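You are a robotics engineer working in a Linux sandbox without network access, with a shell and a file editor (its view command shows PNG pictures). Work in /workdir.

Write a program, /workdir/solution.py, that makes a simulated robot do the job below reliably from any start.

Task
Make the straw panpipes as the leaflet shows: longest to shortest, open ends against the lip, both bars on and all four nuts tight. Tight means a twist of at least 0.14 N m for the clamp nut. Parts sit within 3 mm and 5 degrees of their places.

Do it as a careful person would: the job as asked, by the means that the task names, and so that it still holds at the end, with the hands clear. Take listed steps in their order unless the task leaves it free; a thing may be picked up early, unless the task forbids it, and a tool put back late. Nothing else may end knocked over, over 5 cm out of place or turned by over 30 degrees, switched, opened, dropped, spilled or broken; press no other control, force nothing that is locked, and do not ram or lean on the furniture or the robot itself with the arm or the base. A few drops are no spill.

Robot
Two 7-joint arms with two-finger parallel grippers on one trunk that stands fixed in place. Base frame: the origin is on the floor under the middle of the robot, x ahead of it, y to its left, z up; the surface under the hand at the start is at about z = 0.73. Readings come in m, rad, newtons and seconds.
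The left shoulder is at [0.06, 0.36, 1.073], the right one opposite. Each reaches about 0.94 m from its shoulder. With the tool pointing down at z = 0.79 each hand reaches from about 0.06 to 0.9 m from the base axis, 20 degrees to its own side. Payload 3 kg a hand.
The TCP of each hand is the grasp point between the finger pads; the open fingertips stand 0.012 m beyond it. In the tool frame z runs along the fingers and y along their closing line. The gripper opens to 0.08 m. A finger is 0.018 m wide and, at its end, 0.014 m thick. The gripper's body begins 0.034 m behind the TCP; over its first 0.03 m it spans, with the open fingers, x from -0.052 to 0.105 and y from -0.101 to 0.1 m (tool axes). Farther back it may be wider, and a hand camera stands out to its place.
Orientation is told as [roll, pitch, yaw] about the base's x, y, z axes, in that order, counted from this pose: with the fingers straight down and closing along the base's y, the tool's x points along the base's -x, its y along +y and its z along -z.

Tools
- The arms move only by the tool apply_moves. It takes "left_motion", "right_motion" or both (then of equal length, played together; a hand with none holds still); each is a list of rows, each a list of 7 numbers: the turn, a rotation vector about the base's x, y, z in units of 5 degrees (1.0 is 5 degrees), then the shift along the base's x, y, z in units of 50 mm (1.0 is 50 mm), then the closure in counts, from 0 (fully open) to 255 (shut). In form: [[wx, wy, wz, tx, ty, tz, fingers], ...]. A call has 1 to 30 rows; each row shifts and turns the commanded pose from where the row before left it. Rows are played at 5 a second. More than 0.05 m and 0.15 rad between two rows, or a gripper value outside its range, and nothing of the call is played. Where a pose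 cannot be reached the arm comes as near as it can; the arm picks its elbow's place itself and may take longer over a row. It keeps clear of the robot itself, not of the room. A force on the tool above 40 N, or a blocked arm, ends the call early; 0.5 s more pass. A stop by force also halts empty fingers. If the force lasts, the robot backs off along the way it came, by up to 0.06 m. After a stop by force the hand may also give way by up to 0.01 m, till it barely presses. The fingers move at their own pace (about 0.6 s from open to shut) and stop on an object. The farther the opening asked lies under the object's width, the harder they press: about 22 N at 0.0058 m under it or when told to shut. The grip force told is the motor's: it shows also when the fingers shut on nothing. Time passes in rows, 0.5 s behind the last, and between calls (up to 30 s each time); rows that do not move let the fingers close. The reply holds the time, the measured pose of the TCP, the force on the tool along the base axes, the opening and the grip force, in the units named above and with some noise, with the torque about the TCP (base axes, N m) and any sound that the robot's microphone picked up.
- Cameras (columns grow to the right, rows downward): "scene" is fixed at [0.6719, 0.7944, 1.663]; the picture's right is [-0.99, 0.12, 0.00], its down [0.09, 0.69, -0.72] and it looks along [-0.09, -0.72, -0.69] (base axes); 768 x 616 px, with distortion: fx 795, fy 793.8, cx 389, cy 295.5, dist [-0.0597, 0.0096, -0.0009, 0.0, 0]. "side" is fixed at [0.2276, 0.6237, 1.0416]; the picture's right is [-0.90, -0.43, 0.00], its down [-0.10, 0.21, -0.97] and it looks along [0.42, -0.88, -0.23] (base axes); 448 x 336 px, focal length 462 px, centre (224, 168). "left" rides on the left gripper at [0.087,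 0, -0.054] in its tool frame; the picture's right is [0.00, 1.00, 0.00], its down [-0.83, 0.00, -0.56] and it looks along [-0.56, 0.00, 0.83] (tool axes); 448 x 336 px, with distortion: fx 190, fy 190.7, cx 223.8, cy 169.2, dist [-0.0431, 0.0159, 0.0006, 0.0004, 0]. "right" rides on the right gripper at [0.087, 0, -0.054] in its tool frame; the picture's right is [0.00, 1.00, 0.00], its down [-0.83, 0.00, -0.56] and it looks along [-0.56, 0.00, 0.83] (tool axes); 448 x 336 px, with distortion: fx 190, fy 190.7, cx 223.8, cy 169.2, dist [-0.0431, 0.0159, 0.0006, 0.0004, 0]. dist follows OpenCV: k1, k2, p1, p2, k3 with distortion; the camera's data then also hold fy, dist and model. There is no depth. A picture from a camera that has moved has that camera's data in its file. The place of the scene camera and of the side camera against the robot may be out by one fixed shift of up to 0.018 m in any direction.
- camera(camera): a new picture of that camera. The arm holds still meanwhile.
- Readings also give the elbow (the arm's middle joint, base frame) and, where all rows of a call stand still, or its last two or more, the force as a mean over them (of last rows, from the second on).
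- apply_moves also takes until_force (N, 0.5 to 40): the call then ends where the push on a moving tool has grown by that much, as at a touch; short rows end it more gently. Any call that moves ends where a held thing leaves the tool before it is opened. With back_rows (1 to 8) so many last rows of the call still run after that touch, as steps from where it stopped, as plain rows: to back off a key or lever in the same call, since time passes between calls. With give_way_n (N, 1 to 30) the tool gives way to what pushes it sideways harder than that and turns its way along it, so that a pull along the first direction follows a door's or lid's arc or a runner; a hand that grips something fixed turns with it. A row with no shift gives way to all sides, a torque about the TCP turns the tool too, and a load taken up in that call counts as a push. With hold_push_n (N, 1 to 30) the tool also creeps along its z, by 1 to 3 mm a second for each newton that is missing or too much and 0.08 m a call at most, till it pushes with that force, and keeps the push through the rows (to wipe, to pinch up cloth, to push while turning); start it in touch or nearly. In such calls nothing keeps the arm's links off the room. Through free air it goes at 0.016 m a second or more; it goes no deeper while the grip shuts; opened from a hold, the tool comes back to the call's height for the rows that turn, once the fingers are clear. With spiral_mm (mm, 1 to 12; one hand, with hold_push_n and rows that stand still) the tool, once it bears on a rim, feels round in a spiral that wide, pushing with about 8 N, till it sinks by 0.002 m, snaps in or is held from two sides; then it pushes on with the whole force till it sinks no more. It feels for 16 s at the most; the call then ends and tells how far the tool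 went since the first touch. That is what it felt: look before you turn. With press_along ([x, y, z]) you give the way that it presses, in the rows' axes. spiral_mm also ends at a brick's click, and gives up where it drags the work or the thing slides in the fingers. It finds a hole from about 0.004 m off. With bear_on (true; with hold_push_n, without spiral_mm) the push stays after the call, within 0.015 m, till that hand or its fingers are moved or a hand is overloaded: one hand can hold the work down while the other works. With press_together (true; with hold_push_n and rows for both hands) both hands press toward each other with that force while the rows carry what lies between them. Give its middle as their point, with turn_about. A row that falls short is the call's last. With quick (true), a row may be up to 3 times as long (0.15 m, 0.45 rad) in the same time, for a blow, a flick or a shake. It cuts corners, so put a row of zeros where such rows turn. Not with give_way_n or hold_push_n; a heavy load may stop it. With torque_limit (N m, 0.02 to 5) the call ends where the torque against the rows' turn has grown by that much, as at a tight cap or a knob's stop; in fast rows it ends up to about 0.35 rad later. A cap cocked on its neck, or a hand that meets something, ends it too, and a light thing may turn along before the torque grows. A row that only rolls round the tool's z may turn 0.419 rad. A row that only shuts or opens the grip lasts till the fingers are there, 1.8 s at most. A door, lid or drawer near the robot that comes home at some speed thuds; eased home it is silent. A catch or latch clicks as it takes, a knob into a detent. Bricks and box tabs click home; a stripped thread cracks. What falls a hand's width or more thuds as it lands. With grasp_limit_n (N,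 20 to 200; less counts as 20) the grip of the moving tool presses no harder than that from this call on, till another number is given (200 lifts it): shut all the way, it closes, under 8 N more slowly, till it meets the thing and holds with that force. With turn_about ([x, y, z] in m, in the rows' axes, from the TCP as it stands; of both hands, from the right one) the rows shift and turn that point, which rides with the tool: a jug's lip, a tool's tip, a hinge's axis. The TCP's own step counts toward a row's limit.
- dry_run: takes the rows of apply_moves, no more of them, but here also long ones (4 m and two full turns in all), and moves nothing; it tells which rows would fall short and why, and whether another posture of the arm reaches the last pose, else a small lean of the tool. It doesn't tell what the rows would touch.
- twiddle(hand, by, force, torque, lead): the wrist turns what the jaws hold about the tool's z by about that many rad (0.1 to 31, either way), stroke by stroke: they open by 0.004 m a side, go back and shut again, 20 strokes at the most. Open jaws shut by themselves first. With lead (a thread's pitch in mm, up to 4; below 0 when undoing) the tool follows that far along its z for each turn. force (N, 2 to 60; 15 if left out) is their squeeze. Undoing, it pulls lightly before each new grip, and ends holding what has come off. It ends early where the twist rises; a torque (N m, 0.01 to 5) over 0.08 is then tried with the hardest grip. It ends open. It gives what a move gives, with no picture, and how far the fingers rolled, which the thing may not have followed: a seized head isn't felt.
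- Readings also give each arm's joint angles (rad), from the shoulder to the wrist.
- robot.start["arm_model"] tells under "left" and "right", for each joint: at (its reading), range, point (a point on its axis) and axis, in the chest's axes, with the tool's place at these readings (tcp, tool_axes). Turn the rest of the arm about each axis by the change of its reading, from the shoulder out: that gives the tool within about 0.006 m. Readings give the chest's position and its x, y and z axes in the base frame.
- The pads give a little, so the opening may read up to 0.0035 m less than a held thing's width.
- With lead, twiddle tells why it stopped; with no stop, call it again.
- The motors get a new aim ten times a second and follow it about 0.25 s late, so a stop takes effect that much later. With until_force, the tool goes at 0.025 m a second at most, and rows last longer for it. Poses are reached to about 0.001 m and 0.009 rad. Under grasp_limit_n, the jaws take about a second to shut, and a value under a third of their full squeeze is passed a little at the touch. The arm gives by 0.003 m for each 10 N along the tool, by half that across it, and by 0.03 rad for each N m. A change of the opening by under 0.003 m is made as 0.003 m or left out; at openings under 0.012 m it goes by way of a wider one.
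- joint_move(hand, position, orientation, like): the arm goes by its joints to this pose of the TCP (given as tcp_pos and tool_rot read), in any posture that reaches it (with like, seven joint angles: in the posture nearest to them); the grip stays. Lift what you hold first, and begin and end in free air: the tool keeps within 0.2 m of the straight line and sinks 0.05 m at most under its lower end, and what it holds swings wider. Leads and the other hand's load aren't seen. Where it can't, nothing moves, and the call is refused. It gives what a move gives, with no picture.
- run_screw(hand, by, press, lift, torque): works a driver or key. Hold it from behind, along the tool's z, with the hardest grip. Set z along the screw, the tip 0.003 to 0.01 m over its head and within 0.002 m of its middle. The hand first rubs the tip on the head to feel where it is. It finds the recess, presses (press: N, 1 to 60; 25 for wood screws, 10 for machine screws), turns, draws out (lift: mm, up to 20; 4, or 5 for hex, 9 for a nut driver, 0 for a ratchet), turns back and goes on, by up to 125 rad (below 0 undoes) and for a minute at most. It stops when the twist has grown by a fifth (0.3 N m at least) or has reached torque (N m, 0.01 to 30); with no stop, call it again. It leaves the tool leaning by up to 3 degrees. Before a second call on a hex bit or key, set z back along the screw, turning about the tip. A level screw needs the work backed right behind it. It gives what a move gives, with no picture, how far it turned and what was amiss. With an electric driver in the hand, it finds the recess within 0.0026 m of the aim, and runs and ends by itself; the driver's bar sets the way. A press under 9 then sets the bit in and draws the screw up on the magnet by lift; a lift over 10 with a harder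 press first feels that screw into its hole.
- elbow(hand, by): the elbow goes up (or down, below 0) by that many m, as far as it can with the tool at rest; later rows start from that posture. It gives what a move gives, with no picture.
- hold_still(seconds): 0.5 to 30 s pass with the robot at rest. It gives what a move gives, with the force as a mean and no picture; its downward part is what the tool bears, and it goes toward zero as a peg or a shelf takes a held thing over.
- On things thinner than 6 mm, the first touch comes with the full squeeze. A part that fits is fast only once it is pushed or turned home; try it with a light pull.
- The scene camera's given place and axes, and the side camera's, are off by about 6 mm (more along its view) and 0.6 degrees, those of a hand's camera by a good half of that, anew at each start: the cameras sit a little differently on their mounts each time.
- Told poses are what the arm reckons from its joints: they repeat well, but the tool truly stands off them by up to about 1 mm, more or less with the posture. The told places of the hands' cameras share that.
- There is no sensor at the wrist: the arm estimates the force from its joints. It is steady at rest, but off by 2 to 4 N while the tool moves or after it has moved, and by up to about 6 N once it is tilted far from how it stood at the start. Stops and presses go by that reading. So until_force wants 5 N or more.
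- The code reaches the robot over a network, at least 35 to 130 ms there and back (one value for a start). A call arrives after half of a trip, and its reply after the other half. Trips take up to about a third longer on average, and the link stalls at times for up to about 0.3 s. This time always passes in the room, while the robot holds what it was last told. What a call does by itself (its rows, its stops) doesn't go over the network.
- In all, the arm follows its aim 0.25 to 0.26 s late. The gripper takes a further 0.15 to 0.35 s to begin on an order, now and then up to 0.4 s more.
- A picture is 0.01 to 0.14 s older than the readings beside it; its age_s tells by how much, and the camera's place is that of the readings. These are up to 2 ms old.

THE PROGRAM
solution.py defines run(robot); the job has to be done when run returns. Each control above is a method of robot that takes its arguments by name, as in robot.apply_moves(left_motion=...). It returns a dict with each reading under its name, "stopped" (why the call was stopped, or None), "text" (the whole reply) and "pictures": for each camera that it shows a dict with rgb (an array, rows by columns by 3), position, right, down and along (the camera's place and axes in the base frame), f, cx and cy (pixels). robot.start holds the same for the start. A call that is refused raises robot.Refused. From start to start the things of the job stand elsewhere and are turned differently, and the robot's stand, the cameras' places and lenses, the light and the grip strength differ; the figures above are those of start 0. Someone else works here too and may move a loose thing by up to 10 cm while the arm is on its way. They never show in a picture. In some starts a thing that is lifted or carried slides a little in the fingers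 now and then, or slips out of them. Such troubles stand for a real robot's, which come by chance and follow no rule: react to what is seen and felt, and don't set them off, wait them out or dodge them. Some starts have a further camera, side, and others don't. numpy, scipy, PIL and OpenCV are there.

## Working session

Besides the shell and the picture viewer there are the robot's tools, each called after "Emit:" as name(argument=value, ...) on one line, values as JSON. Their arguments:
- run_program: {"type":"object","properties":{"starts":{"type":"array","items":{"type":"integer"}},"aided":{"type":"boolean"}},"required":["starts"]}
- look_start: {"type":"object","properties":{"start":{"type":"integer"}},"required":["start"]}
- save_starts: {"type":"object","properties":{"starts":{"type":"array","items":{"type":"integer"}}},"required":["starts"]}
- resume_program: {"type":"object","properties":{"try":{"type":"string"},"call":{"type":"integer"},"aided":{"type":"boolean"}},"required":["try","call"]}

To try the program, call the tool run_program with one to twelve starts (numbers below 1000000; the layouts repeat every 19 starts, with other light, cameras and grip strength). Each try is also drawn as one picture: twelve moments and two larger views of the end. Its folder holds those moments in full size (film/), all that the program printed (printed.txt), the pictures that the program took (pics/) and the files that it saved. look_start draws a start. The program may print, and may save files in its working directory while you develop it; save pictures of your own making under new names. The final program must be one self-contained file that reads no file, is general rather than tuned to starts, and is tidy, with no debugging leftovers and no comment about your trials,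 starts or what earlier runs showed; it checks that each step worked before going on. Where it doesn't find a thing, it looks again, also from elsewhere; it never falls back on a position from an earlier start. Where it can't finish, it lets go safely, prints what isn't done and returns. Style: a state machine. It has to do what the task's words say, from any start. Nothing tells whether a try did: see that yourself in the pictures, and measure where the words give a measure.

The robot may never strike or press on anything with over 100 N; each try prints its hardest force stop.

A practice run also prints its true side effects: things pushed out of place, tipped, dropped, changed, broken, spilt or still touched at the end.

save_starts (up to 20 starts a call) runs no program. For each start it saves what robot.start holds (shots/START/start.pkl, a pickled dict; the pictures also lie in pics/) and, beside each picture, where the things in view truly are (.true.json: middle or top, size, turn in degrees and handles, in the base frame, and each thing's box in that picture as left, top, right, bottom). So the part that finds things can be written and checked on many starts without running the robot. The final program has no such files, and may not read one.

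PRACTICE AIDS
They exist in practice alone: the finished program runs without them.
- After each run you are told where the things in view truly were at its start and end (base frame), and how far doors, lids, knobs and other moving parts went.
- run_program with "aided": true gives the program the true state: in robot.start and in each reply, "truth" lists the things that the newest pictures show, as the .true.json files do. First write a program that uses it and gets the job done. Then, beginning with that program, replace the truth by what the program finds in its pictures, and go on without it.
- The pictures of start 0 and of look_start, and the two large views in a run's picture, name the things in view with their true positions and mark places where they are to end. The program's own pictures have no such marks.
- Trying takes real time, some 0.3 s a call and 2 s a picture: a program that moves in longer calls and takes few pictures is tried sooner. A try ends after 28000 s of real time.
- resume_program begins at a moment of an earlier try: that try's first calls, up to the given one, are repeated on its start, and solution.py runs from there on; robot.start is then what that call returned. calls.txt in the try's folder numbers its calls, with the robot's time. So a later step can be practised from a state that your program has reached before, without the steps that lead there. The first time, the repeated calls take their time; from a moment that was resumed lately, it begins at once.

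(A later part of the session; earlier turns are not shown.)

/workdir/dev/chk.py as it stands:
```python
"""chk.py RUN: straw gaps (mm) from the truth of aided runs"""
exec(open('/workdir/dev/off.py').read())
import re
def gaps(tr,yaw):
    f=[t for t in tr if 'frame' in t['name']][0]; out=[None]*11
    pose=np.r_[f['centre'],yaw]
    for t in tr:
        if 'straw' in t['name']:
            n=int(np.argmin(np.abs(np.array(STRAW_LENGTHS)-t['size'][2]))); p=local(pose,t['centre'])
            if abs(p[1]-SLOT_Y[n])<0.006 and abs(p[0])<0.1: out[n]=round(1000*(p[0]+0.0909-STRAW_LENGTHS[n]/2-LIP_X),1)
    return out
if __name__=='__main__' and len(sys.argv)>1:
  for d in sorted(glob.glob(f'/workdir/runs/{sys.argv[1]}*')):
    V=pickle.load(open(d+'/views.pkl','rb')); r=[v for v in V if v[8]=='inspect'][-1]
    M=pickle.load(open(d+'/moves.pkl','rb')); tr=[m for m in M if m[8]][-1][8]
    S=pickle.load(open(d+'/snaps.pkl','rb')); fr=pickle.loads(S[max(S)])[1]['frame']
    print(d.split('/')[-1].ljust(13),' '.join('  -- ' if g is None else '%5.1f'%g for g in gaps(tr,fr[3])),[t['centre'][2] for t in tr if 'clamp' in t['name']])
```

```bash
cd /workdir; cat src/a_base.py
```

```text
"""Builds the straw panpipes: eleven straws, two clamp bars and four nuts.

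The job is a state machine (class Job). Its hub, `inspect`, looks at the frame and picks the first step that is
not done yet; every step goes back there, also when it went wrong. Lengths are in m, angles in rad.
Frame coordinates start at the middle of the row of letter labels; x runs along the straws, y to the longest one.
"""
from collections import Counter, namedtuple
from itertools import chain

import cv2
import numpy as np
from scipy.ndimage import gaussian_filter1d, uniform_filter1d
from scipy.optimize import least_squares
from scipy.spatial.transform import Rotation

DEG = np.pi / 180
UP = np.array([0.0, 0.0, 1.0])
TABLE_Z = 0.73

# ---------------------------------------------------------------------------------------------- the kit

# Hue (degrees), half its range and the least saturation of each colour.
COLOURS = {"red": (1, 13, 0.58), "orange": (25, 9, 0.70), "yellow": (48, 10, 0.65), "green": (138, 35, 0.38),
           "blue": (211, 25, 0.42), "purple": (275, 27, 0.32), "pink": (-22, 20, 0.25)}
NOTES = ["red", "orange", "yellow", "green", "blue", "purple", "pink", "red", "orange", "yellow", "green"]
SLOT_Y = 0.12 - 0.024 * np.arange(11)
LABELS = np.c_[np.zeros(11), SLOT_Y, np.zeros(11)]
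# The middle of the ink of the letters G, A, B, C, D, E and F sharp on their labels.
INK = np.array([[-0.12, 0.44, 0], [-0.27, 0.19, 0], [0.03, 0.56, 0], [0.08, 0.92, 0], [0.05, 0.58, 0],
                [-0.08, 0.99, 0], [0.30, 0.66, 0]]) / 1000
LETTERS = LABELS + INK[np.arange(11) % 7]
PLATE = 0.006               # the labels lie this far over the table
LIP_X = 0.0153
LEAFLET_X, LEAFLET_HALF_WIDTH, LEAFLET_LEAN = 0.213, 0.24, 30 * DEG

STRAW_LENGTHS = [0.219, 0.195, 0.174, 0.164, 0.146, 0.130, 0.116, 0.109, 0.097, 0.087, 0.082]
STRAW_RADIUS, STRAW_BORE, PLUG = 0.006, 0.0053, 0.008
STRAW_Z = 0.012             # the axis of a straw that lies in its notches

# Studs in the order in which their nuts go on; each bar names its right and its left stud.
STUDS = np.array([[0.1732, 0.1476, 0], [0.0296, 0.1476, 0], [0.0747, -0.1476, 0], [0.0296, -0.1476, 0]])
STUD_NAMES = ["rear left", "front left", "rear right", "front right"]
BARS = {"white": (3, 1), "black": (2, 0)}
BAR_WIDTH, BAR_HEIGHT, BAR_END, BAR_HOLE = 0.016, 0.010, 0.011, 0.0039
BAR_Z, STUD_Z = 0.028, 0.039  # the top of a seated bar, and of a stud

NUT_RADIUS, KNOB, NUT_HOLE, COLLAR_RADIUS = 0.0102, 0.010, 0.0029, 0.0068
NUT_STAND = 0.009           # from the middle of a nut's red knob down to the foot of its brass collar
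NUT_Z = 0.043               # the middle of the knob of a nut that has just caught the thread
THREAD_PITCH = 0.001
FREE_TURN = 35.5            # from there, a nut meets the bar after six turns; so far it surely runs free
TIGHT = 0.14

# ---------------------------------------------------------------------------------------------- the robot

TOOL_DOWN = np.diag([-1.0, 1.0, -1.0])
CAMERA_PLACE = np.array([0.087, 0.0, -0.054])
CAMERA_TILT = 34.18 * DEG
CAMERA_AXES = np.array([[0, 1, 0], [-np.cos(CAMERA_TILT), 0, -np.sin(CAMERA_TILT)],
                        [-np.sin(CAMERA_TILT), 0, np.cos(CAMERA_TILT)]]).T
HAND_CORNERS = np.array([[0.03, 0.101, -0.034], [0.03, -0.101, -0.034], [-0.03, 0.101, -0.034],
                         [-0.03, -0.101, -0.034], [-0.052, 0, -0.034], [0.105, 0.02, -0.034], [0.105, -0.02, -0.034]])
WRIST_BACK, WRIST_ASIDE, ARM_LENGTH = 0.207, 0.088, 0.712
FINGERTIP, FINGER_WIDTH = 0.012, 0.018
OPEN, SHUT = 0.08, 0.0
TRAVEL_Z = TABLE_Z + 0.09


class Hitch(Exception):
    """A step did not work out; the job looks again and has another try."""


class GiveUp(Exception):
    """The job cannot go on."""


# ---------------------------------------------------------------------------------------------- geometry

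def unit(v):
    return v / np.linalg.norm(v, axis=-1, keepdims=True)


def wrap(angle):
    return (angle + np.pi) % (2 * np.pi) - np.pi


def ramp(x, width):
    """A soft step from 0 to 1 round x = 0."""
    return np.clip(0.5 + x / width, 0, 1)


def direction(yaw, rise=0.0):
    return np.array([np.cos(yaw) * np.cos(rise), np.sin(yaw) * np.cos(rise), np.sin(rise)])


def bearing(v):
    return np.arctan2(v[1], v[0])


def spin(yaw):
    return Rotation.from_euler("z", yaw).as_matrix()


def tool_axes(pitch, yaw):
    """The tool's axes. A pitch below 0 points the fingers away from the camera's side."""
    return Rotation.from_euler("yz", [pitch, yaw]).as_matrix() @ TOOL_DOWN


def tip_drop(pitch):
    """How far the lowest edge of the fingertips lies under the TCP."""
    return FINGERTIP * np.cos(pitch) + FINGER_WIDTH / 2 * abs(np.sin(pitch))


def place(pose, points):
    """Base coordinates of points given in those of a pose (x, y, z, yaw)."""
    return np.asarray(points, float) @ spin(pose[3]).T + pose[:3]


def local(pose, points):
    return (np.asarray(points, float) - pose[:3]) @ spin(pose[3])


def grid(xs, ys, z=0.0):
    x, y = np.meshgrid(xs, ys, indexing="ij")
    return np.stack([x, y, np.full_like(x, z)], -1)


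def span(half, step):
    """Evenly spaced values from -half to half, with 0 among them."""
    count = int(round(half / step))
    return np.arange(-count, count + 1) * step


def box(image, rows, columns):
    return cv2.blur(image, (int(columns) // 2 * 2 + 1, int(rows) // 2 * 2 + 1), borderType=cv2.BORDER_CONSTANT)


def shifted(image, rows, columns):
    """At each place the value that lies so many rows and columns farther on."""
    matrix = np.float32([[1, 0, -columns], [0, 1, -rows]])
    return cv2.warpAffine(image, matrix, image.shape[::-1])


def tempered(pixels):
    """Misses in pixels, with the large ones made smaller so that a few stray points do not spoil a fit."""
    return pixels * np.sqrt(2 / (1 + np.sqrt(1 + (pixels / 0.3) ** 2)))


def longest_run(flags):
    """The first index, and the length, of the longest stretch of true values."""
    changes = np.flatnonzero(np.diff(np.r_[0, flags, 0]))
    return max(zip(changes[::2], changes[1::2] - changes[::2]), key=lambda run: run[1], default=(0, 0))


def peak(score):
    index = np.unravel_index(np.argmax(score), score.shape)
    return score[index], index


# ---------------------------------------------------------------------------------------------- pictures

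class View:
    """A picture of a hand's camera, with the camera's place and what the gripper hides."""

    def __init__(self, picture, tcp, opening, correction, wood):
        self.rgb = np.asarray(picture["rgb"], np.float32)
        self.wood = wood
        self.focal = np.array([picture["f"], picture.get("fy", picture["f"])])
        self.centre = np.array([picture["cx"], picture["cy"]])
        self.lens = np.array(picture.get("dist", np.zeros(5)), float)
        told = np.array([picture["right"], picture["down"], picture["along"]]).T
        self.tool = Rotation.from_matrix(told).as_matrix() @ CAMERA_AXES.T
        self.tcp = np.array(tcp, float)
        self.correct(correction)
        self.free = self._free_of_gripper(opening)
        self.hsv = cv2.cvtColor(cv2.GaussianBlur(self.rgb, (0, 0), 0.7) / 255, cv2.COLOR_RGB2HSV)

    def correct(self, correction):
        """Shifts and turns the camera on its mount by the six numbers of a calibration."""
        told = self.tool @ CAMERA_AXES
        self.eye = self.tcp + self.tool @ CAMERA_PLACE + told @ correction[:3]
        self.axes = told @ Rotation.from_rotvec(correction[3:]).as_matrix()

    def _free_of_gripper(self, opening):
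        free = np.ones(self.rgb.shape[:2], np.float32)
        pad = [(0.0, 0.012), (0.015, 0.012), (0.0, -0.011), (0.019, -0.011)]
        knuckle = [(0.007, -0.008), (0.019, -0.004), (0.012, -0.040), (0.035, -0.040)]
        for side in (1, -1):
            for part, half in ((pad, 0.0105), (knuckle, 0.013)):
                corners = np.array([(x, side * (opening / 2 + y), z) for y, z in part for x in (half, -half)])
                outline = self.project(corners @ self.tool.T + self.tcp).round().astype(np.int32)
                cv2.fillConvexPoly(free, cv2.convexHull(outline), 0)
        free[-22:] = 0
        return cv2.erode(free, np.ones((5, 5)), borderValue=0)

    def project(self, points):
        p = (np.asarray(points, float) - self.eye) @ self.axes
        x, y = (np.clip(p[..., i] / np.maximum(p[..., 2], 1e-4), -2, 2) for i in (0, 1))
        k1, k2, p1, p2, k3 = self.lens
        r2 = x * x + y * y
        radial = 1 + r2 * (k1 + r2 * (k2 + r2 * k3))
        bent = [x * radial + 2 * p1 * x * y + p2 * (r2 + 2 * x * x),
                y * radial + p1 * (r2 + 2 * y * y) + 2 * p2 * x * y]
        return np.stack(bent, -1) * self.focal + self.centre

    def ray(self, pixel):
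        matrix = np.array([[self.focal[0], 0, self.centre[0]], [0, self.focal[1], self.centre[1]], [0, 0, 1]])
        flat = cv2.undistortPoints(np.reshape(pixel, (1, 1, 2)).astype(float), matrix, self.lens).ravel()
        return unit(self.axes @ np.r_[flat, 1])

    @staticmethod
    def at_pixels(image, pixels, smooth=cv2.INTER_LINEAR):
        table = pixels.reshape(len(pixels), -1, 2).astype(np.float32)
        return cv2.remap(image, table, None, smooth).reshape(pixels.shape[:-1] + image.shape[2:])

    def at(self, image, points):
        """The values of an image of this view at points in the room; 0 outside of it."""
        return self.at_pixels(image, self.project(points))

    def sees(self, points):
        return self.at(self.free, points) > 0.99

    def likeness(self, colour):
        """For each pixel, from 0 to 1, how well it shows a colour."""
        hue, half, least = COLOURS[colour]
        h, s, v = cv2.split(self.hsv)
        fit = ramp(half - np.abs((h - hue + 180) % 360 - 180), 5) * ramp(v - 0.09, 0.04)
        if colour == "pink":
            fit *= ramp(0.66 - s, 0.08)
        if colour == "orange":  # the frame's wood has the same hue, but is paler or much darker
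            least = self.wood + 0.1
            fit *= ramp(v - 0.2, 0.08)
        fit *= ramp(s - least, 0.08)
        return (fit * self.free).astype(np.float32)

    def edges(self, pixels, normals, reach):
        """Moves each pixel along its normal to the strongest step in colour; tells also where there is one."""
        steps = span(reach + 2, 0.25)
        lines = pixels[:, None] + steps[None, :, None] * normals[:, None]
        beside = normals[:, None, ::-1] * [1, -1]
        profile = np.mean([self.at_pixels(self.rgb, lines + k * beside, cv2.INTER_CUBIC) for k in (-1, 0, 1)], 0)
        slope = 4 * gaussian_filter1d(profile, 3, axis=1, order=1)
        grey = slope.mean(-1)
        strength = np.sqrt(((slope - grey[..., None]) ** 2).sum(-1) + 0.3 * grey ** 2)
        best = 8 + np.argmax(strength[:, 8:-8], 1)
        before, top, after = (strength[np.arange(len(best)), best + k] for k in (-1, 0, 1))
        found = (top >= before) & (top >= after) & (top > 1.5) & (self.at_pixels(self.free, lines).min(1) > 0)
        offset = steps[best] + 0.125 * (before - after) / np.minimum(before - 2 * top + after, -1e-9)
        return pixels + np.where(found, offset, 0)[:, None] * normals, found


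def fit_outline(views, outline, guess, trust, reaches=(4, 2.5, 1.5)):
    """Fits a model to the edges in some views.

    outline(values, eye) gives points on the model's edges and the edges' directions; trust is how far each value
    may be off the guess. Returns the values and the share of the visible points that lie on an edge."""
    guess, trust = np.array(guess, float), np.array(trust, float)
    values = guess
    for reach in reaches:
        matches, visible = [], 0
        for view in views:
            points, tangents = outline(values, view.eye)
            pixels = view.project(points)
            normals = unit(view.project(points + 1e-4 * tangents) - pixels)[:, ::-1] * [1, -1]
            edges, found = view.edges(pixels, normals, reach)
            matches.append((view, edges, normals, found))
            visible += view.sees(points).sum()

        def misses(scaled):
            trial = guess + scaled * trust
            off = [((view.project(outline(trial, view.eye)[0]) - edges) * normals).sum(1)[found]
                   for view, edges, normals, found in matches]
            return np.r_[tempered(np.concatenate(off)), 0.6 * scaled]

        result = least_squares(misses, (values - guess) / trust, max_nfev=20)
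        values = guess + result.x * trust
    return values, (np.abs(result.fun[:-len(guess)]) < tempered(0.8)).sum() / max(visible, 1)


def best_shift(views, outline, guess, shifts):
    """The guess, moved by that one of the shifts which puts its outline on the strongest edges."""
    score = 0.0
    for view in views:
        soft = cv2.GaussianBlur(np.log(view.rgb + 15), (0, 0), 1.0)
        slopes = [np.gradient(soft, axis=axis) * view.free[..., None] for axis in (1, 0)]
        points, tangents = outline(guess, view.eye)
        runs = unit(view.project(points + 1e-4 * tangents) - view.project(points))
        for point, run in zip(points, runs):
            strength = np.sqrt(np.linalg.norm(slopes[0] * run[1] - slopes[1] * run[0], axis=-1)).astype(np.float32)
            score = score + view.at(strength, point + shifts)
    return np.r_[guess[:3] + shifts[peak(score)[1]], guess[3:]]


def best_strip(maps, rate, angles):
    """Turns top-down maps through some angles and rates them, rows along the strip.

    Returns the best score, its place in pixels from the maps' middle, and the angle."""
    shape = np.array(maps[0].shape)
    size = int(np.hypot(*shape)) // 2 * 2 + 1
    best = (-np.inf, None, None)
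    for angle in angles:
        turn = spin(angle)[:2, :2]
        matrix = np.c_[turn, (shape - 1) / 2 - turn @ [size // 2, size // 2]][::-1][:, [1, 0, 2]]
        turned = [cv2.warpAffine(m, matrix, (size, size), flags=cv2.INTER_LINEAR | cv2.WARP_INVERSE_MAP) for m in maps]
        score, index = peak(rate(*turned))
        if score > best[0]:
            best = (score, turn @ (np.array(index) - size // 2), angle)
    return best


# ---------------------------------------------------------------------------------------------- the frame

def match_labels(view, guess, reach, turn):
    """The pose, within reach and turn of a guess, at which the labels' colours fit best; and their number."""
    step = 0.001 if reach < 0.03 else 0.002
    xs, ys = span(reach + 0.025, step), span(reach + 0.13, step)
    images = {colour: view.likeness(colour) for colour in COLOURS}
    best = (0.0, guess)
    for yaw in guess[3] + span(turn, 2 * DEG):
        pose = np.r_[guess[:3], yaw]
        pixels = view.project(place(pose, grid(xs, ys)))
        fits = {}
        for colour, image in images.items():
            flat = view.at_pixels(image, pixels)
            fits[colour] = box(flat, 0.017 / step, 0.017 / step) - shifted(box(flat, 0.008 / step, 0.017 / step),
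                                                                           -0.016 / step, 0)
        score = sum(shifted(fits[colour], 0, y / step) for colour, y in zip(NOTES, SLOT_Y))
        score[np.abs(xs) > reach] = 0
        score[:, np.abs(ys) > reach] = 0
        top, (i, j) = peak(score)
        if top > best[0]:
            best = (top, np.r_[place(pose, [xs[i], ys[j], 0]), yaw])
    return best[1], best[0]


def find_letters(view, pose):
    """The numbers of the labels whose letters can be made out near a pose, and the pixels of those letters."""
    patch = grid(span(0.0075, 0.0003), span(0.0075, 0.0003))
    square, circle = np.abs(patch).max(-1), np.linalg.norm(patch, axis=-1)
    border = (square > 0.0064) & (circle < 0.0092)
    window = np.clip((0.0075 - square) / 0.001, 0, 1) * np.clip((0.0092 - circle) / 0.001, 0, 1)
    shading = np.dstack([np.ones_like(square), 100 * patch[..., :2]])
    numbers, pixels = [], []
    for number, letter in enumerate(LETTERS):
        middle = letter
        for _ in range(4):
            points = place(pose, middle + patch)
            if not view.sees(points).all():
                break
            colours = view.at_pixels(view.rgb, view.project(points), cv2.INTER_CUBIC)
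            paper = np.median(colours[border], 0)
            light = colours @ paper / (paper @ paper + 1e-6)
            ink = 1 - light / np.maximum(shading @ np.linalg.lstsq(shading[border], light[border], rcond=None)[0], 0.1)
            darkest = np.percentile(ink, 95)
            if darkest < 0.1 or light[border].std() > 0.22:
                break
            weight = np.clip(ink - 0.2 * darkest, 0, None) * window
            middle = middle + np.tensordot(weight, patch, 2) / weight.sum()
        else:
            if np.linalg.norm(middle - letter) < 0.003:
                numbers.append(number)
                pixels.append(view.project(place(pose, middle)))
    return numbers, np.reshape(pixels, (-1, 2))


def locate_frame(view, guess, reach=0.015, loose=False):
    """The frame's pose near a guess, with the numbers and pixels of its letters; None if too few are seen.

    The guess's yaw is taken as nearly right, unless it is called loose."""
    pose, count = match_labels(view, guess, reach, 0.0)
    if count < 1.5:
        return None
    for _ in range(2):
        numbers, pixels = find_letters(view, pose)
        if len(numbers) < 3:
            return None

        def misses(v):
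            off = view.project(place(np.r_[v[:2], pose[2], v[2]], LETTERS[numbers])) - pixels
            return np.r_[off.ravel(), 0.3 * wrap(v[2] - guess[3]) / (0.1 if loose else 0.002)]

        fit = least_squares(misses, pose[[0, 1, 3]], loss="cauchy", f_scale=0.4, x_scale=1e-3)
        pose = np.r_[fit.x[:2], pose[2], fit.x[2]]
    if np.median(np.abs(fit.fun)) > 1.5:
        return None
    return pose, numbers, pixels


def calibrate(sightings, pose):
    """The camera's correction and the frame's pose that agree best with letters seen from several sides."""
    def misses(v):
        off = []
        for view, numbers, pixels in sightings:
            view.correct(v[:6])
            off.append((view.project(place(v[6:], LETTERS[numbers])) - pixels).ravel())
        known = np.r_[v[:3] / 0.004, v[3:6] / 0.006, (v[8] - TABLE_Z - PLATE) / 0.0003]
        return np.concatenate(off + [0.5 * known])

    fit = least_squares(misses, np.r_[np.zeros(6), pose], loss="soft_l1", f_scale=0.5, x_scale=1e-3)
    return fit.x[:6], fit.x[6:], np.median(np.abs(fit.fun))


def frame_yaw(view, pose):
    """The frame's yaw, from the direction of the straight edges on it; the labels need not be in view."""
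    cells = grid(np.arange(-0.012, 0.19, 0.0007), span(0.165, 0.0007), STRAW_Z + 0.004)
    points = place(pose, cells)
    near = np.linalg.norm((points - view.eye)[..., :2], axis=-1) < 0.14
    usable = view.sees(points) & near & (cells[..., 0] < 0.12 + cells[..., 1] / 3)
    usable = cv2.erode(usable.astype(np.uint8), np.ones((7, 7))) > 0
    flat = cv2.GaussianBlur(np.sqrt(view.at(view.rgb, points)), (0, 0), 1)
    rows, columns = np.nonzero(usable)
    along, across = (np.gradient(flat, axis=axis)[usable] for axis in (0, 1))
    turns = span(9 * DEG, 0.15 * DEG)
    sharpness = np.zeros(len(turns))
    for n, turn in enumerate(turns):
        for slope, lines in ((along, rows + turn * columns), (across, columns - turn * rows)):
            bins = (lines + 100.5).astype(int)
            sharpness[n] += sum((np.bincount(bins, slope[:, c]) ** 2).sum() for c in range(3))
    return pose[3] + turns[np.argmax(gaussian_filter1d(sharpness, 2))]
```

```bash
cd /workdir; cat src/b_parts.py; cat dev/hooks.py; cat dev/off.py
```

```text
def top_down(view, z, step):
    """Points on a level plane round the place that a view looks at."""
    ahead = view.axes[:, 2]
    middle = view.eye + ahead * (z - view.eye[2]) / ahead[2]
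    half = 1.15 * (view.eye[2] - z)
    return middle + grid(span(half, step), span(half, step)), middle


# ---------------------------------------------------------------------------------------------- straws
# A straw is given by five numbers: the middle of its open end, and the yaw and rise of the way to its plug.

def seat_of_straw(frame, number):
    return np.r_[place(frame, [LIP_X, SLOT_Y[number], STRAW_Z]), frame[3], 0.0]


def point_on(rod, distance):
    return rod[:3] + np.multiply.outer(distance, direction(*rod[3:]))


def spot_straw(view, number, allowed):
    """Searches a whole view for a straw, where allowed(view, points, colour) lets it. Gives its rough pose."""
    step, length = 0.002, STRAW_LENGTHS[number] - PLUG
    points, middle = top_down(view, TABLE_Z + 0.016, step)
    colour = view.likeness(NOTES[number])
    flat = view.at(colour, points) * allowed(view, points, NOTES[number])
    cut_off = np.maximum(flat, ~view.sees(points))

    def rate(body, beyond):
        core, cap = box(body, length / step, 3), box(beyond, 7, 3)
        ends = sum(shifted(cap, side * (length / 2 + 0.017) / step, 0) for side in (1, -1))
        return core - 0.4 * (shifted(core, 0, 8) + shifted(core, 0, -8)) - 0.4 * ends

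    score, offset, yaw = best_strip([flat, cut_off], rate, np.arange(0, 180, 2.5) * DEG)
    if score < 0.62:
        return None
    cells = grid(span(0.45 * length, 0.001), span(0.012, 0.001))
    points = place(np.r_[middle + np.r_[offset * step, 0], yaw], cells).reshape(-1, 3)
    weights = view.at(colour, points)
    centre = np.average(points, 0, weights)
    yaw = bearing(np.linalg.eigh(np.cov(points[:, :2].T, aweights=weights))[1][:, 1])
    ends = []
    for turn in (yaw, yaw + np.pi):
        beyond = length / 2 + span(0.03, 0.001)
        lines = place(np.r_[centre, turn], grid(beyond, [-0.013, -0.002, 0.002, 0.013]))
        body = view.at(colour, lines) * allowed(view, lines, NOTES[number])
        last = np.argmax(np.cumsum(body[:, 1:3].mean(1) - 0.5)[:-12])
        pale = uniform_filter1d(view.at(view.rgb, lines).min(-1), 3, axis=0)[last + 2:last + 11]
        plug = (pale[:, 1:3].mean(1) / (pale[:, [0, 3]].max(1) + 10)).max()
        ends.append((plug, np.r_[centre + beyond[last] * direction(turn), wrap(turn + np.pi), 0.0]))
    return min(ends, key=lambda end: end[0])[1]


def straw_outline(length):
    distances = np.arange(0.005, length - PLUG - 0.004, 0.003)

    def outline(straw, eye):
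        axis = direction(*straw[3:])
        toward = eye - straw[:3] - axis * ((eye - straw[:3]) @ axis)
        lean = STRAW_RADIUS / np.linalg.norm(toward)
        front, side = unit(toward), np.cross(axis, unit(toward))
        sides = [point_on(straw, distances) + STRAW_RADIUS * (lean * front + k * np.sqrt(1 - lean ** 2) * side)
                 for k in (1, -1)]
        return np.vstack(sides), np.tile(axis, (2 * len(distances), 1))

    return outline


def rim_outline(straw, eye):
    """The arc at which a straw's open end is seen to end and, if one can look into it, the near edge of its bore."""
    axis, toward = direction(*straw[3:]), eye - straw[:3]
    front = unit(toward - axis * (toward @ axis))
    angles = span(60 * DEG, 15 * DEG)
    radial = np.outer(np.cos(angles), front) + np.outer(np.sin(angles), np.cross(axis, front))
    radii = [-STRAW_RADIUS, STRAW_BORE] if toward @ axis < -0.1 * toward @ front else [STRAW_RADIUS]
    return straw[:3] + np.vstack([r * radial for r in radii]), np.tile(np.cross(axis, radial), (len(radii), 1))


def with_open_end(view, straw, number, reach):
    """The straw, shifted along itself to where a view shows the rim of its open end; None if it shows none."""
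    distances = np.arange(-reach - 0.012, reach + 0.03, 0.00025)
    axis, toward = direction(*straw[3:]), view.eye - straw[:3]
    front = unit(toward - axis * (toward @ axis))
    lines = (point_on(straw, distances) + STRAW_RADIUS * front)[:, None] + np.outer(span(0.003, 0.0015),
                                                                                    np.cross(axis, front))
    first, length = longest_run(uniform_filter1d(view.at(view.likeness(NOTES[number]), lines).mean(1), 7) > 0.3)
    if length < 32 or first < 8 or distances[first] > reach:
        return None
    mouth = 2 * STRAW_RADIUS * max(-(toward @ axis), 0) / (toward @ front)
    near = distances[first] + mouth / 2 + span(mouth / 2 + 0.0015, 0.00025)
    return best_shift([view], rim_outline, straw, np.outer(near, axis))


def measure_straw(views, rough, number):
    """A straw's pose from a view from beside it and, last, one from over it; None if it is not there."""
    length = STRAW_LENGTHS[number]
    colours = [view.likeness(NOTES[number]) for view in views]
    sideways, heights = span(0.03, 0.0005), np.arange(0.004, 0.055, 0.0005) + TABLE_Z - rough[2]
    section = grid(sideways, heights)[..., [2, 0, 1]]
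    stations = []
    for distance in np.linspace(0.022, min(length - 0.025, 0.13), 4):
        points = place(rough, section + np.multiply.outer(distance + span(0.006, 0.003), [1, 0, 0])[:, None, None])
        agreement = 1.0
        for view, colour in zip(views, colours):
            profile = view.at(colour, points).mean(0)
            ridge = 2 * uniform_filter1d(profile, 23, axis=0) - 1.7 * uniform_filter1d(profile, 47, axis=0)
            agreement = agreement * np.maximum(ridge + uniform_filter1d(profile, 31, axis=0), 0)
        score, index = peak(agreement)
        if score > 0.5:
            stations.append(np.r_[distance, points[2][index]])
    if len(stations) < 2:
        return None
    stations = np.array(stations)
    slope, start = np.polyfit(stations[:, 0], stations[:, 1:], 1)
    straw = with_open_end(views[-1], np.r_[start, bearing(slope), np.arcsin(unit(slope)[2])], number, 0.025)
    if straw is None:
        return None
    straw, share = fit_outline(views, straw_outline(length), straw, [0.003, 0.003, 0.003, 0.04, 0.08])
    return with_open_end(views[-1], straw, number, 0.008) if share > 0.5 else None


def measure_held_straw(view, expected, number):
    """The pose of the straw in the fingers, which may have slid since it was gripped."""
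    straw = with_open_end(view, expected, number, 0.025)
    if straw is None:
        return None
    straw, share = fit_outline([view], straw_outline(0.04), straw, [0.001, 0.001, 0.0005, 0.01, 0.02])
    return with_open_end(view, straw, number, 0.01) if share > 0.4 else None


def straw_is_laid(view, frame, number):
    """Whether a straw lies in its notches; no bar may cover it."""
    seat, length = seat_of_straw(frame, number), STRAW_LENGTHS[number]
    axis = point_on(seat, np.arange(0.025, length - PLUG, 0.002))
    seen = view.sees(axis)
    if seen.sum() < 10 or view.at(view.likeness(NOTES[number]), axis[seen]).mean() < 0.55:
        return False
    straw, share = fit_outline([view], straw_outline(length), seat, [1e-4, 0.002, 1e-5, 0.02, 1e-4], (3, 1.5))
    ends = local(frame, point_on(straw, np.array([0.0, length])))
    return share > 0.4 and np.abs(ends[:, 1] - SLOT_Y[number]).max() < 0.0028


def gap_to_lip(view, frame, number):
    """How far from the lip a laid straw's colour begins: under 0 if on top of it, 6 mm if out of sight."""
    seat = seat_of_straw(frame, number)
    front = unit((view.eye - seat[:3]) @ spin(frame[3]) * [0, 1, 1])
    gaps = np.arange(-0.003, 0.05, 0.0001)
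    crest = grid(gaps, span(0.003, 0.001)) + STRAW_RADIUS * front
    colours = view.at_pixels(view.rgb, view.project(place(seat, crest)), cv2.INTER_CUBIC).mean(1)
    colours -= colours.mean(1, keepdims=True)
    own = colours[gaps > 0.03].mean(0)
    strength = gaussian_filter1d(colours @ own / (own @ own + 1), 4)[gaps < 0.018]
    if strength[:10].min() > 0.7:
        return -0.005
    return gaps[np.argmax(np.gradient(strength))] if strength[10:].max() > 0.55 else 0.006


# ---------------------------------------------------------------------------------------------- bars
# A bar is given by five numbers: the middle of the top of one hole, and the yaw and rise of the way to the other.

def hole_distance(name):
    right, left = STUDS[list(BARS[name])]
    return np.linalg.norm(left - right)


def seat_of_bar(frame, name):
    right, left = place(frame, STUDS[list(BARS[name])] + BAR_Z * UP)
    return np.r_[right, bearing(left - right), 0.0]


def bar_maps(view, points, name):
    """How bright (for the black bar: how dark) and how grey a view is at some points."""
    rgb = view.at(view.rgb, points)
    shade = np.log(rgb.min(-1) + 10) if name == "white" else -np.log(rgb.max(-1) + 10)
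    grey = ramp(0.3 - np.ptp(rgb, axis=-1) / (rgb.max(-1) + 10), 0.12) * view.sees(points)
    return [shade.astype(np.float32), grey.astype(np.float32)]


def bar_ridge(shade, grey):
    """From 0 to 1, how much each place of maps with 2 mm pixels looks like the middle of a bar along the rows."""
    core, flank = box(shade, 9, 5), box(shade, 9, 1)
    left, right = (core - np.minimum(shifted(flank, 0, 6 * k), shifted(flank, 0, 9 * k)) for k in (1, -1))
    return np.clip(np.minimum(left, right) / 0.25, 0, 1) * box(grey, 9, 5)


def spot_bar(view, name, allowed):
    """Searches a whole view for a bar. Gives its rough pose, from the hole that lies more to the right."""
    step, length = 0.002, hole_distance(name) + 2 * BAR_END
    points, middle = top_down(view, TABLE_Z + 0.023, step)
    shade, grey = bar_maps(view, points, name)

    def rate(*maps):
        ridge = bar_ridge(*maps)
        return box(ridge, length / step, 3) + 0.05 * box(ridge, length / step + 10, 7)

    score, offset, yaw = best_strip([shade, grey * allowed(points)], rate, np.arange(0, 180, 1.5) * DEG)
    if score < 0.5:
        return None
    return np.r_[middle + np.r_[offset * step, 0] - hole_distance(name) / 2 * direction(yaw), yaw, 0.0]


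def bar_outline(length, flat=True):
    """The edges of a bar's first end, of its sides over some length and, if it lies flat, of its first hole."""
    width, height = (BAR_WIDTH, BAR_HEIGHT) if flat else (BAR_HEIGHT, BAR_WIDTH)
    distances = np.arange(-0.007, length, 0.006)
    angles = np.arange(16 if flat else 0) * np.pi / 8

    def outline(bar, eye):
        along, across = direction(*bar[3:]), direction(bar[3] + np.pi / 2)
        radial = np.outer(np.cos(angles), along) + np.outer(np.sin(angles), across)
        points, tangents = [bar[:3] + BAR_HOLE * radial], [np.roll(radial, -4, 0)]
        edges = [(point_on(bar, -BAR_END) + np.outer(span(0.3 * width, 0.1 * width), across), across, -along)]
        edges += [(point_on(bar, distances) + side * width / 2, along, side) for side in (across, -across)]
        for edge, tangent, outward in edges:
            face_is_seen = (eye - edge[0]) @ outward > 0
            points += [edge, edge + face_is_seen * height * np.cross(across, along)]
            tangents.append(np.tile(tangent, (2 * len(edge), 1)))
        return np.vstack(points), np.vstack(tangents)

    return outline


def measure_bar(views, rough):
    """A bar's pose from views over its first end, whether it lies flat or on its side; None if it is not there."""
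    shifts = grid(span(0.02, 0.001), span(0.013, 0.001)) @ spin(rough[3]).T
    fits = []
    for flat in (True, False):
        heights = np.arange(TABLE_Z + (BAR_HEIGHT if flat else BAR_WIDTH), TABLE_Z + 0.06, 0.001) - rough[2]
        bar = best_shift(views, bar_outline(0.03, flat), rough, np.array([shifts + z * UP for z in heights]))
        for length in (0.05, 0.1, 0.16):
            bar, share = fit_outline(views, bar_outline(length, flat), bar, [0.003, 0.003, 0.004, 0.05, 0.06], (2.5, 1.5))
        fits.append((bar, share))
    bar, share = max(fits, key=lambda fit: fit[1])
    return bar if share > 0.6 else None


def measure_held_bar(view, expected):
    """The pose of the bar in the fingers, which may have slid since it was gripped."""
    shifts = grid(span(0.015, 0.00025), span(0.012, 0.001))[..., [0, 2, 1]] @ spin(expected[3]).T
    fits = [fit_outline([view], bar_outline(0.2), guess, [0.002, 0.002, 0.003, 0.01, 0.04], (3, 2, 1.5))
            for guess in (expected, best_shift([view], bar_outline(0.05), expected, shifts))]
    bar, share = max(fits, key=lambda fit: fit[1])
    return bar if share > 0.55 else None


def bar_is_on(view, frame, name):
    """Whether a bar lies all along where its studs put it."""
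    points = place(seat_of_bar(frame, name), grid(np.arange(0.01, hole_distance(name) - 0.01, 0.002), span(0.024, 0.002)))
    ridge = bar_ridge(*bar_maps(view, points, name))[:, 11:14].max(1)[view.sees(points[:, 12])]
    return len(ridge) > 60 and min(third.mean() for third in np.array_split(ridge, 3)) > 0.4


# ---------------------------------------------------------------------------------------------- nuts
# A nut is given by five numbers: the middle of its knob, and the turn about x and y that takes the vertical to its axis.

def nut_axis(nut):
    return Rotation.from_rotvec([nut[3], nut[4], 0]).apply(UP)


def nut_tilt(nut):
    """0 for a nut that stands on its collar, a quarter turn for one on its rim, a half turn if it is upside down."""
    return np.arccos(np.clip(nut_axis(nut)[2], -1, 1))


def nut_drop(tilt):
    """How far the lowest point of a nut lies under the middle of its knob."""
    upright, aslant = np.cos(tilt), abs(np.sin(tilt))
    return max(KNOB / 2 * abs(upright) + NUT_RADIUS * aslant, NUT_STAND * upright + COLLAR_RADIUS * aslant)


def spot_nuts(view, allowed):
    """The rough places of the nuts in a view, where allowed(view, points, colour) lets them be."""
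    points, _ = top_down(view, TABLE_Z + 0.013, 0.002)
    red, free = view.at(view.likeness("red"), points), allowed(view, points, "red")
    score = (box(red * free, 7, 7) - 1.2 * box(red, 21, 21) - 1.5 * box(red, 51, 51)) * free
    score *= box(view.sees(points).astype(np.float32), 15, 15) > 0.9
    tops = (score > 0.15) & (score == cv2.dilate(score, np.ones((11, 11))))
    return list(points[tops])


def red_of_nut(view, nut):
    """A stencil round a nut's middle: 1 where a view would show its red, -1 beside that and on its hole or collar."""
    angles = np.arange(24) * np.pi / 12
    circle, turn = np.c_[np.cos(angles), np.sin(angles), 0 * angles], Rotation.from_rotvec([nut[3], nut[4], 0])
    from_above = nut_axis(nut) @ (view.eye - nut[:3]) > 0
    layers = [(NUT_RADIUS + 0.003, NUT_STAND, -NUT_STAND, -1), (0.95 * NUT_RADIUS, KNOB / 2, -KNOB / 2, 1),
              (NUT_HOLE, KNOB / 2, KNOB / 2, -1) if from_above else (COLLAR_RADIUS, -KNOB / 2, -NUT_STAND, -1)]
    half = int(0.018 * view.focal[0] / ((nut[:3] - view.eye) @ view.axes[:, 2]))
    stencil = np.zeros((2 * half + 1, 2 * half + 1), np.float32)
    for radius, top, foot, weight in layers:
        rims = nut[:3] + turn.apply(np.vstack([radius * circle + top * UP, radius * circle + foot * UP]))
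        pixels = (view.project(rims) - view.project(nut[:3]) + half) * 16
        cv2.fillConvexPoly(stencil, cv2.convexHull(pixels.round().astype(np.int32)), weight, shift=4)
    return stencil / (stencil > 0).sum()


def red_without_holes(view):
    red, light = view.likeness("red"), view.hsv[..., 2]
    around = cv2.morphologyEx(red * light, cv2.MORPH_CLOSE, np.ones((15, 15)))
    return red * ramp(light / (around + 0.01) - 0.7, 0.2)


def nut_outline(nut, eye):
    toward = eye - nut[:3]
    axis = nut_axis(nut)
    front = unit(toward - axis * (toward @ axis))
    side = np.cross(axis, front)
    angles = (np.arange(20) + 0.5) * np.pi / 10
    radial = np.outer(np.cos(angles), front) + np.outer(np.sin(angles), side)
    round_about = np.cross(axis, radial)
    faces = np.where(radial @ toward > NUT_RADIUS, -0.5, 0.5)
    points = [NUT_RADIUS * radial + KNOB * np.outer(faces, axis), NUT_RADIUS * np.array([side, -side]),
              NUT_HOLE * radial[::2] + KNOB / 2 * axis]
    return nut[:3] + np.vstack(points), np.vstack([round_about, [axis, axis], round_about[::2]])


def measure_nut(views, rough):
    """A nut's pose from two or more views; None if there is none near the rough place."""
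    heights = TABLE_Z + np.arange(0.004, 0.065, 0.001)
    sight = (rough - views[0].eye) / (rough - views[0].eye)[2]
    points = grid(span(0.02, 0.001), span(0.02, 0.001)) + (rough + np.outer(heights - rough[2], sight))[:, None, None]
    sights, fits = [(view, red_without_holes(view), view.project(points)) for view in views], []
    for tilt, count in ((0, 1), (20, 6), (45, 12), (70, 12), (90, 24), (120, 12), (150, 8), (180, 1)):
        buried = heights < TABLE_Z + nut_drop(tilt * DEG) - 0.002
        for yaw in np.arange(count) * 2 * np.pi / count:
            lean = tilt * DEG * direction(yaw)[:2]
            match = np.mean([view.at_pixels(cv2.filter2D(red, -1, red_of_nut(view, np.r_[rough, lean])), pixels)
                             for view, red, pixels in sights], 0)
            score, index = peak(match - buried[:, None, None])
            fits.append((score, np.r_[points[index], lean]))
    best, nut = max(fits, key=lambda fit: fit[0])
    if best < 0.62:
        return None
    if nut_tilt(nut) < 30 * DEG or fits[0][0] > best - 0.03:
        nut, share = fit_outline(views, nut_outline, fits[0][1], [0.003, 0.003, 0.003, 0.25, 0.25])
        return nut if share > 0.5 else None
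    return nut


def measure_held_nut(view, offset, pitch):
    """How far the nut in the fingers lies off an offset in the tool's axes; None if it has slid or tipped."""
    axis = view.tool @ tool_axes(pitch, 0)[2]
    lean = np.cross(UP, axis)
    expected = np.r_[view.tcp + view.tool @ offset, lean[:2] / np.sinc(np.arccos(axis[2]) / np.pi)]
    nut, share = fit_outline([view], nut_outline, expected, [0.001, 0.001, 0.0001, 0.03, 0.03])
    shift = (nut - expected)[:3] @ view.tool * [1, 0, 1]
    return shift if share > 0.5 and np.linalg.norm(shift) < 0.002 and nut_axis(nut) @ axis > np.cos(7 * DEG) else None


# ======== DEV HOOKS (not part of the final program) ========
import pickle, time, traceback, os
np.set_printoptions(precision=4, suppress=True, linewidth=200)
DEV = dict(calls=0, views=[], truth=None, snaps={}, t=0, moves=[], state=None)
import builtins
_LOGF = open('log.txt', 'w')
def print(*a, **k):
    builtins.print(*a, file=_LOGF); _LOGF.flush()
    t = ' '.join(map(str, a))
    if t.startswith(('Giving', 'Not done', 'The panp', 'calls', 'Traceback')): builtins.print(t[-700:])
class _Robot:
    def __init__(s, r): s.r = r; s.start = r.start; s.Refused = r.Refused
    def __getattr__(s, k):
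        f = getattr(s.r, k)
        def call(**a):
            o = f(**a); DEV['calls'] += 1
            if 't' in o: DEV['t'] = o['t']
            if o.get('truth'): DEV['truth'] = o['truth']
            j = DEV.get('job')
            if j and j.arm and k != 'camera':
                n = j.arm.name; DEV['moves'].append((DEV['calls'], DEV['state'], n, j.arm.pose.copy(), j.arm.opening, {q: o.get(n + '_' + q) for q in ('tcp_pos', 'tool_rot', 'contact_force', 'torque', 'grip_width', 'joint angles')}, o.get('stopped'), np.array(a.get(n + '_motion', [[0] * 7])).sum(0), o.get('truth')))
            if o.get('stopped'): print('   STOP', DEV['calls'], o['stopped'][:110])
            for l in o['text'].split('\n'):
                if 'sound' in l or 'heard' in l: print('   SOUND', DEV['calls'], l[:150])
            return o
        return call
_look = Arm.look
def look(s):
    pic = s.robot.camera(camera=s.name)["pictures"][s.name]
    a = (dict(pic), s.tcp, float(s.read("grip_width")), s.correction.copy(), s.wood)
    v = View(*a); v.n = DEV['calls']
    b = dict(pic); b.pop('rgb'); DEV['views'].append((DEV['calls'], s.name, b, *a[1:], DEV['job'].frame if DEV['job'].frame is None else DEV['job'].frame.copy(), DEV['state'], DEV['job'].part, DEV['truth'], s.reply.get(s.name + '_torque'), s.reply.get(s.name + '_contact_force')))
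    return v
Arm.look = look
def _fmt(o):
    if isinstance(o, np.ndarray): return str(np.round(o * 1000, 1).tolist())
    if isinstance(o, (tuple, list)): return '(' + ' '.join(_fmt(x) for x in o) + ')'
    if isinstance(o, (float, np.floating)): return '%.1f' % (o * 1000)
    return str(o)
def _logged(name):
    f = globals()[name]
    def g(*a, **k):
        o = f(*a, **k); print('    ', DEV['calls'], name, _fmt(o)[:150]); return o
    globals()[name] = g
for _n in LOG: _logged(_n)
_see = Job.see_nut_on_stud
def _see2(s, stud):
    o = _see(s, stud); print('    ', DEV['calls'], 'nut on stud, off', _fmt(o[:3] - s.nut_on_stud(stud)[:3]), _fmt(o[3:]), 'turned', s.turned[stud]); return o
Job.see_nut_on_stud = _see2
def _state(name):
    f = getattr(Job, name)
    def g(s):
        DEV['state'] = name
        d = {k: v for k, v in s.__dict__.items() if k not in ('arms', 'arm', 'overviews', 'find_frame')}
        DEV['snaps'][DEV['calls']] = pickle.dumps((name, d, [{k: v for k, v in a.__dict__.items() if k not in ('robot', 'reply')} for a in s.arms], s.arm and s.arm.name))
        print('[%d t=%.0f] %s %s %s' % (DEV['calls'], DEV['t'], name, s.part, s.arm and s.arm.name), _fmt(s.frame) if name in ('fetch_straw', 'fetch_bar', 'fetch_nut', 'finish', 'square_frame') else '')
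        if name in ('seat_straw', 'finish', 'fetch_bar', 'fetch_nut'): print('     gaps', _fmt(np.array(s.gaps)))
        if name in STOP_AT and (STOP_AT[name] is None or STOP_AT[name] == s.part): return None
        return f(s)
    g.__name__ = name; setattr(Job, name, g)
for _n in 'find_frame inspect recover draw_frame_in square_frame finish fetch_straw set_straw_aside lay_straw seat_straw fetch_bar set_bar_aside roll_bar_over lay_bar fetch_nut set_nut_aside start_nut check_nut run_nut_down tighten_nut'.split():
    if hasattr(Job, _n): _state(_n)
def run(robot):
    r = _Robot(robot)
    try:
        if RESUME:
            R = min(RESUME, key=lambda x: abs(x[2] - robot.start['t']))
            name, d, arms, cur = pickle.loads(pickle.load(open(R[0], 'rb'))[R[1]])
            DEV['calls'] = R[1]
            st = dict(pickle.load(open('/workdir/shots/0/start.pkl', 'rb'))); st0 = dict(st); st.update(r.hold_still(seconds=0.5)); r.start = st
            j = Job(r); j.__dict__.update(d)
            for a, x in zip(j.arms, arms):
                a.__dict__.update(x)
                if a.name == cur: j.arm = a
            j.find_frame = getattr(j, name); r.start = st0
        else: j = Job(r)
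        DEV['job'] = j
        j.__dict__.setdefault('put_aside', [])
        j.run()
    except Exception: traceback.print_exc(); print(traceback.format_exc())
    finally:
        pickle.dump(DEV['views'], open('views.pkl', 'wb')); pickle.dump(DEV['snaps'], open('snaps.pkl', 'wb')); pickle.dump(DEV['moves'], open('moves.pkl', 'wb'))
        print('calls', DEV['calls'], 't', DEV['t'], 'cpu %.0f' % time.process_time())
import pickle,glob,numpy as np,cv2,sys,time
for f in sorted(glob.glob('/workdir/src/[a-c]_*.py')): exec(open(f).read())
np.set_printoptions(precision=4,suppress=True,linewidth=170)
C1=np.load('/workdir/dev/c1.npy')
def load(run,name,corr=C1[:6]):
    P=pickle.load(open(glob.glob(f'/workdir/runs/{run}*/{name}')[0],'rb'))
    if isinstance(P,tuple): P=P[0]
    return [View(p,st[h+'_tcp_pos'],st[h+'_grip_width'],corr,0.65) for h,p,st in P]
def gam(m,g=0.7): return (255*(np.clip(m,0,255)/255.)**g).astype(np.uint8)
def save(m,n='/tmp/m.png'): cv2.imwrite(n,np.ascontiguousarray(m[...,::-1]) if m.ndim==3 else m)
def tile(ims,n):
    ims=list(ims)
    while len(ims)%n: ims.append(ims[0]*0)
    return np.vstack([np.hstack(ims[i:i+n]) for i in range(0,len(ims),n)])
PAL={'red':(255,0,0),'orange':(255,140,0),'yellow':(255,255,0),'green':(0,255,0),'blue':(0,120,255),'purple':(170,0,255),'pink':(255,150,200)}
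def likes(v):
    m=np.zeros_like(v.rgb)
    for c in COLOURS: m+=v.likeness(c)[...,None]*PAL[c]
    m[v.free<0.5]=gam(v.rgb)[v.free<0.5]*0.7+30
    return np.clip(m,0,255).astype(np.uint8)
def startview(n,h):
    s=pickle.load(open(f'/workdir/shots/{n}/start.pkl','rb'))
    return View(s['pictures'][h],s[h+'_tcp_pos'],0.08,np.zeros(6),0.6)
def views(run):
    d=glob.glob(f'/workdir/runs/{run}*')[0]
    R=pickle.load(open(d+'/views.pkl','rb'))
    F=sorted((f for f in glob.glob(d+'/pics/*.png') if '/000_' not in f),key=lambda f:int(f.split('/')[-1].split('_')[0]))
    out={}
    for i,r in enumerate(R):
        out[r[0]]=(r,F[len(F)-len(R)+i] if len(F)>=len(R) else None)
    class L:
        keys=list(out)
        def info(s,n): return out[n][0][1],out[n][0][8],out[n][0][9]
        def sel(s,state,part=None): return [n for n in out if out[n][0][8]==state and (part is None or out[n][0][9]==part)]
        def __getitem__(s,n):
            r,f=out[n]; p=dict(r[2])
            p['rgb']=cv2.imdecode(p.pop('png'),1) if 'png' in p else cv2.imread(f)[...,::-1]
            v=View(p,*r[3:7]); v.frame,v.state,v.part,v.truth,v.torque,v.force=r[7:13]; v.n=n; v.arm=r[1]; v.opening=r[4]
            return v
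    return L()
def show(v,pts=None,f=2,col=(0,255,255),label=True):
    m=cv2.resize(gam(v.rgb),None,fx=f,fy=f,interpolation=cv2.INTER_CUBIC)
    if pts is not None:
        for p in v.project(np.reshape(pts,(-1,3))): cv2.circle(m,(int(round((p[0]+.5)*f-.5)),int(round((p[1]+.5)*f-.5))),1,col,-1)
    if label and hasattr(v,'n'): cv2.putText(m,f'{v.n} {v.state} {v.part}',(5,m.shape[0]-6),0,0.5,(255,255,0),1)
    return m
import os
if os.path.exists('/tmp/m.png'): os.remove('/tmp/m.png')
def crop(v,p,pts=None,r=30,f=5):
    c=v.project(p).round().astype(int); m=show(v,pts,f,label=False); m=np.pad(m,((r*f,r*f),(r*f,r*f),(0,0)))
    return m[c[1]*f:(c[1]+2*r)*f,c[0]*f:(c[0]+2*r)*f]
def moves(run): return pickle.load(open(glob.glob(f'/workdir/runs/{run}*/moves.pkl')[0],'rb'))
def pmoves(run,a,b):
    for c,st,n,p,o,r,stp,rows,tr in moves(run):
        if a<=c<=b: print(c,st,n[0],p.round(3),'err',((r['tcp_pos']-p[:3])*1000).round(1),(wrap(np.array(r['tool_rot'])-[0,p[3],p[4]])*1000).round(),'F',np.round(r['contact_force'],1),'Tz %.2f w %.1f'%(r['torque'][2],r['grip_width']*1000),'STOP' if stp else '')
```

```bash
cd /workdir; sed -n 283,302p src/e_job.py; ls runs | tail -20; cat dev/gt.py; cat dev/sum.py; grep -n "^\[9[0-9] \|^\[8[0-9] " runs/034_start9/log.txt
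```

```text
                    return self.seat_straw
        if self.straws_laid < 11:
            self.part = self.straws_laid
            too_far = self.part == 0 and local(self.home, self.frame[:3])[0] > 0.008
            return self.draw_frame_in if too_far and self.tries["draw in",] < 3 else self.fetch_straw
        for name in BARS:
            if name not in self.bars_on:
                self.part = name
                if not bar_is_on(view, self.frame, name):
                    return self.fetch_bar
                self.bars_on.append(name)
                self.bar_astray = False
        if self.frame_has_strayed() and self.tries["square",] < self.TRIES:
            return self.square_frame
        for stud in range(4):
            self.part = stud
            if self.turned[stud] is None:
                return self.fetch_nut
            if not self.tight[stud]:
                return self.run_nut_down
029_start12
030_start10
031_start7
032_start7
033_start7
034_start1
034_start11
034_start13
034_start14
034_start16
034_start17
034_start2
034_start3
034_start5
034_start6
034_start8
034_start9
035_start9
036_start14
037_start13
import sys
runs=sys.argv[1:]; sys.argv=sys.argv[:1]
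exec(open('/workdir/dev/chk.py').read())
for run in runs:
    print('==',run); d=glob.glob(f'/workdir/runs/{run}*')[0]
    V=pickle.load(open(d+'/views.pkl','rb')); S=pickle.load(open(d+'/snaps.pkl','rb')); K=sorted(S)
    names=[pickle.loads(S[k])[0] for k in K]
    for i,k in enumerate(K):
        if i<2 or names[i-1]!='inspect': continue
        j=pickle.loads(S[k])[1]
        if j['straws_laid']<11: continue
        v=[v for v in V if v[0]<=k][-1]
        print(k,'after',names[i-2][:9].ljust(9),'yaw %5.1f'%(j['frame'][3]/DEG),' '.join('  -- ' if x is None else '%5.1f'%x for x in gaps(v[10],j['frame'][3])),[ (local(j['frame'],t['centre'])[0]*1000).round(1) for t in v[10] if 'bar' in t['name']])
import sys,glob,re
for d in sorted(glob.glob(f'/workdir/runs/{sys.argv[1]}*')):
    print('==',d.split('/')[-1]); L=open(d+'/log.txt').read().split('\n'); last='';n={}
    for l in L:
        m=re.match(r'\[(\d+) t=(\d+)\] (\w+) (\S+) (\w+)',l)
        if m: last=f'{m[1]} {m[3]} {m[4]} {m[5][0]}'; n[m[3]]=n.get(m[3],0)+1; continue
        if l.startswith('    ') or not l: continue
        if 'STOP' in l and 'as much as was asked' in l: n['touch']=n.get('touch',0)+1; continue
        if 'is tight' in l: n.setdefault('Nm',[]).append(l.split()[-3]); continue
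        print('  ',last,'|',l.strip()[:int(sys.argv[2]) if len(sys.argv)>2 else 110])
    print('  ',{k:v for k,v in n.items() if k not in('inspect','find_frame','finish','recover')})
20:[84 t=123] lay_straw 2 right 
22:[89 t=131] seat_straw 2 right 
23:[92 t=136] inspect 2 right 
24:[95 t=139] fetch_straw 3 right [592.7, -219.9, 736.2, 3.4]
```

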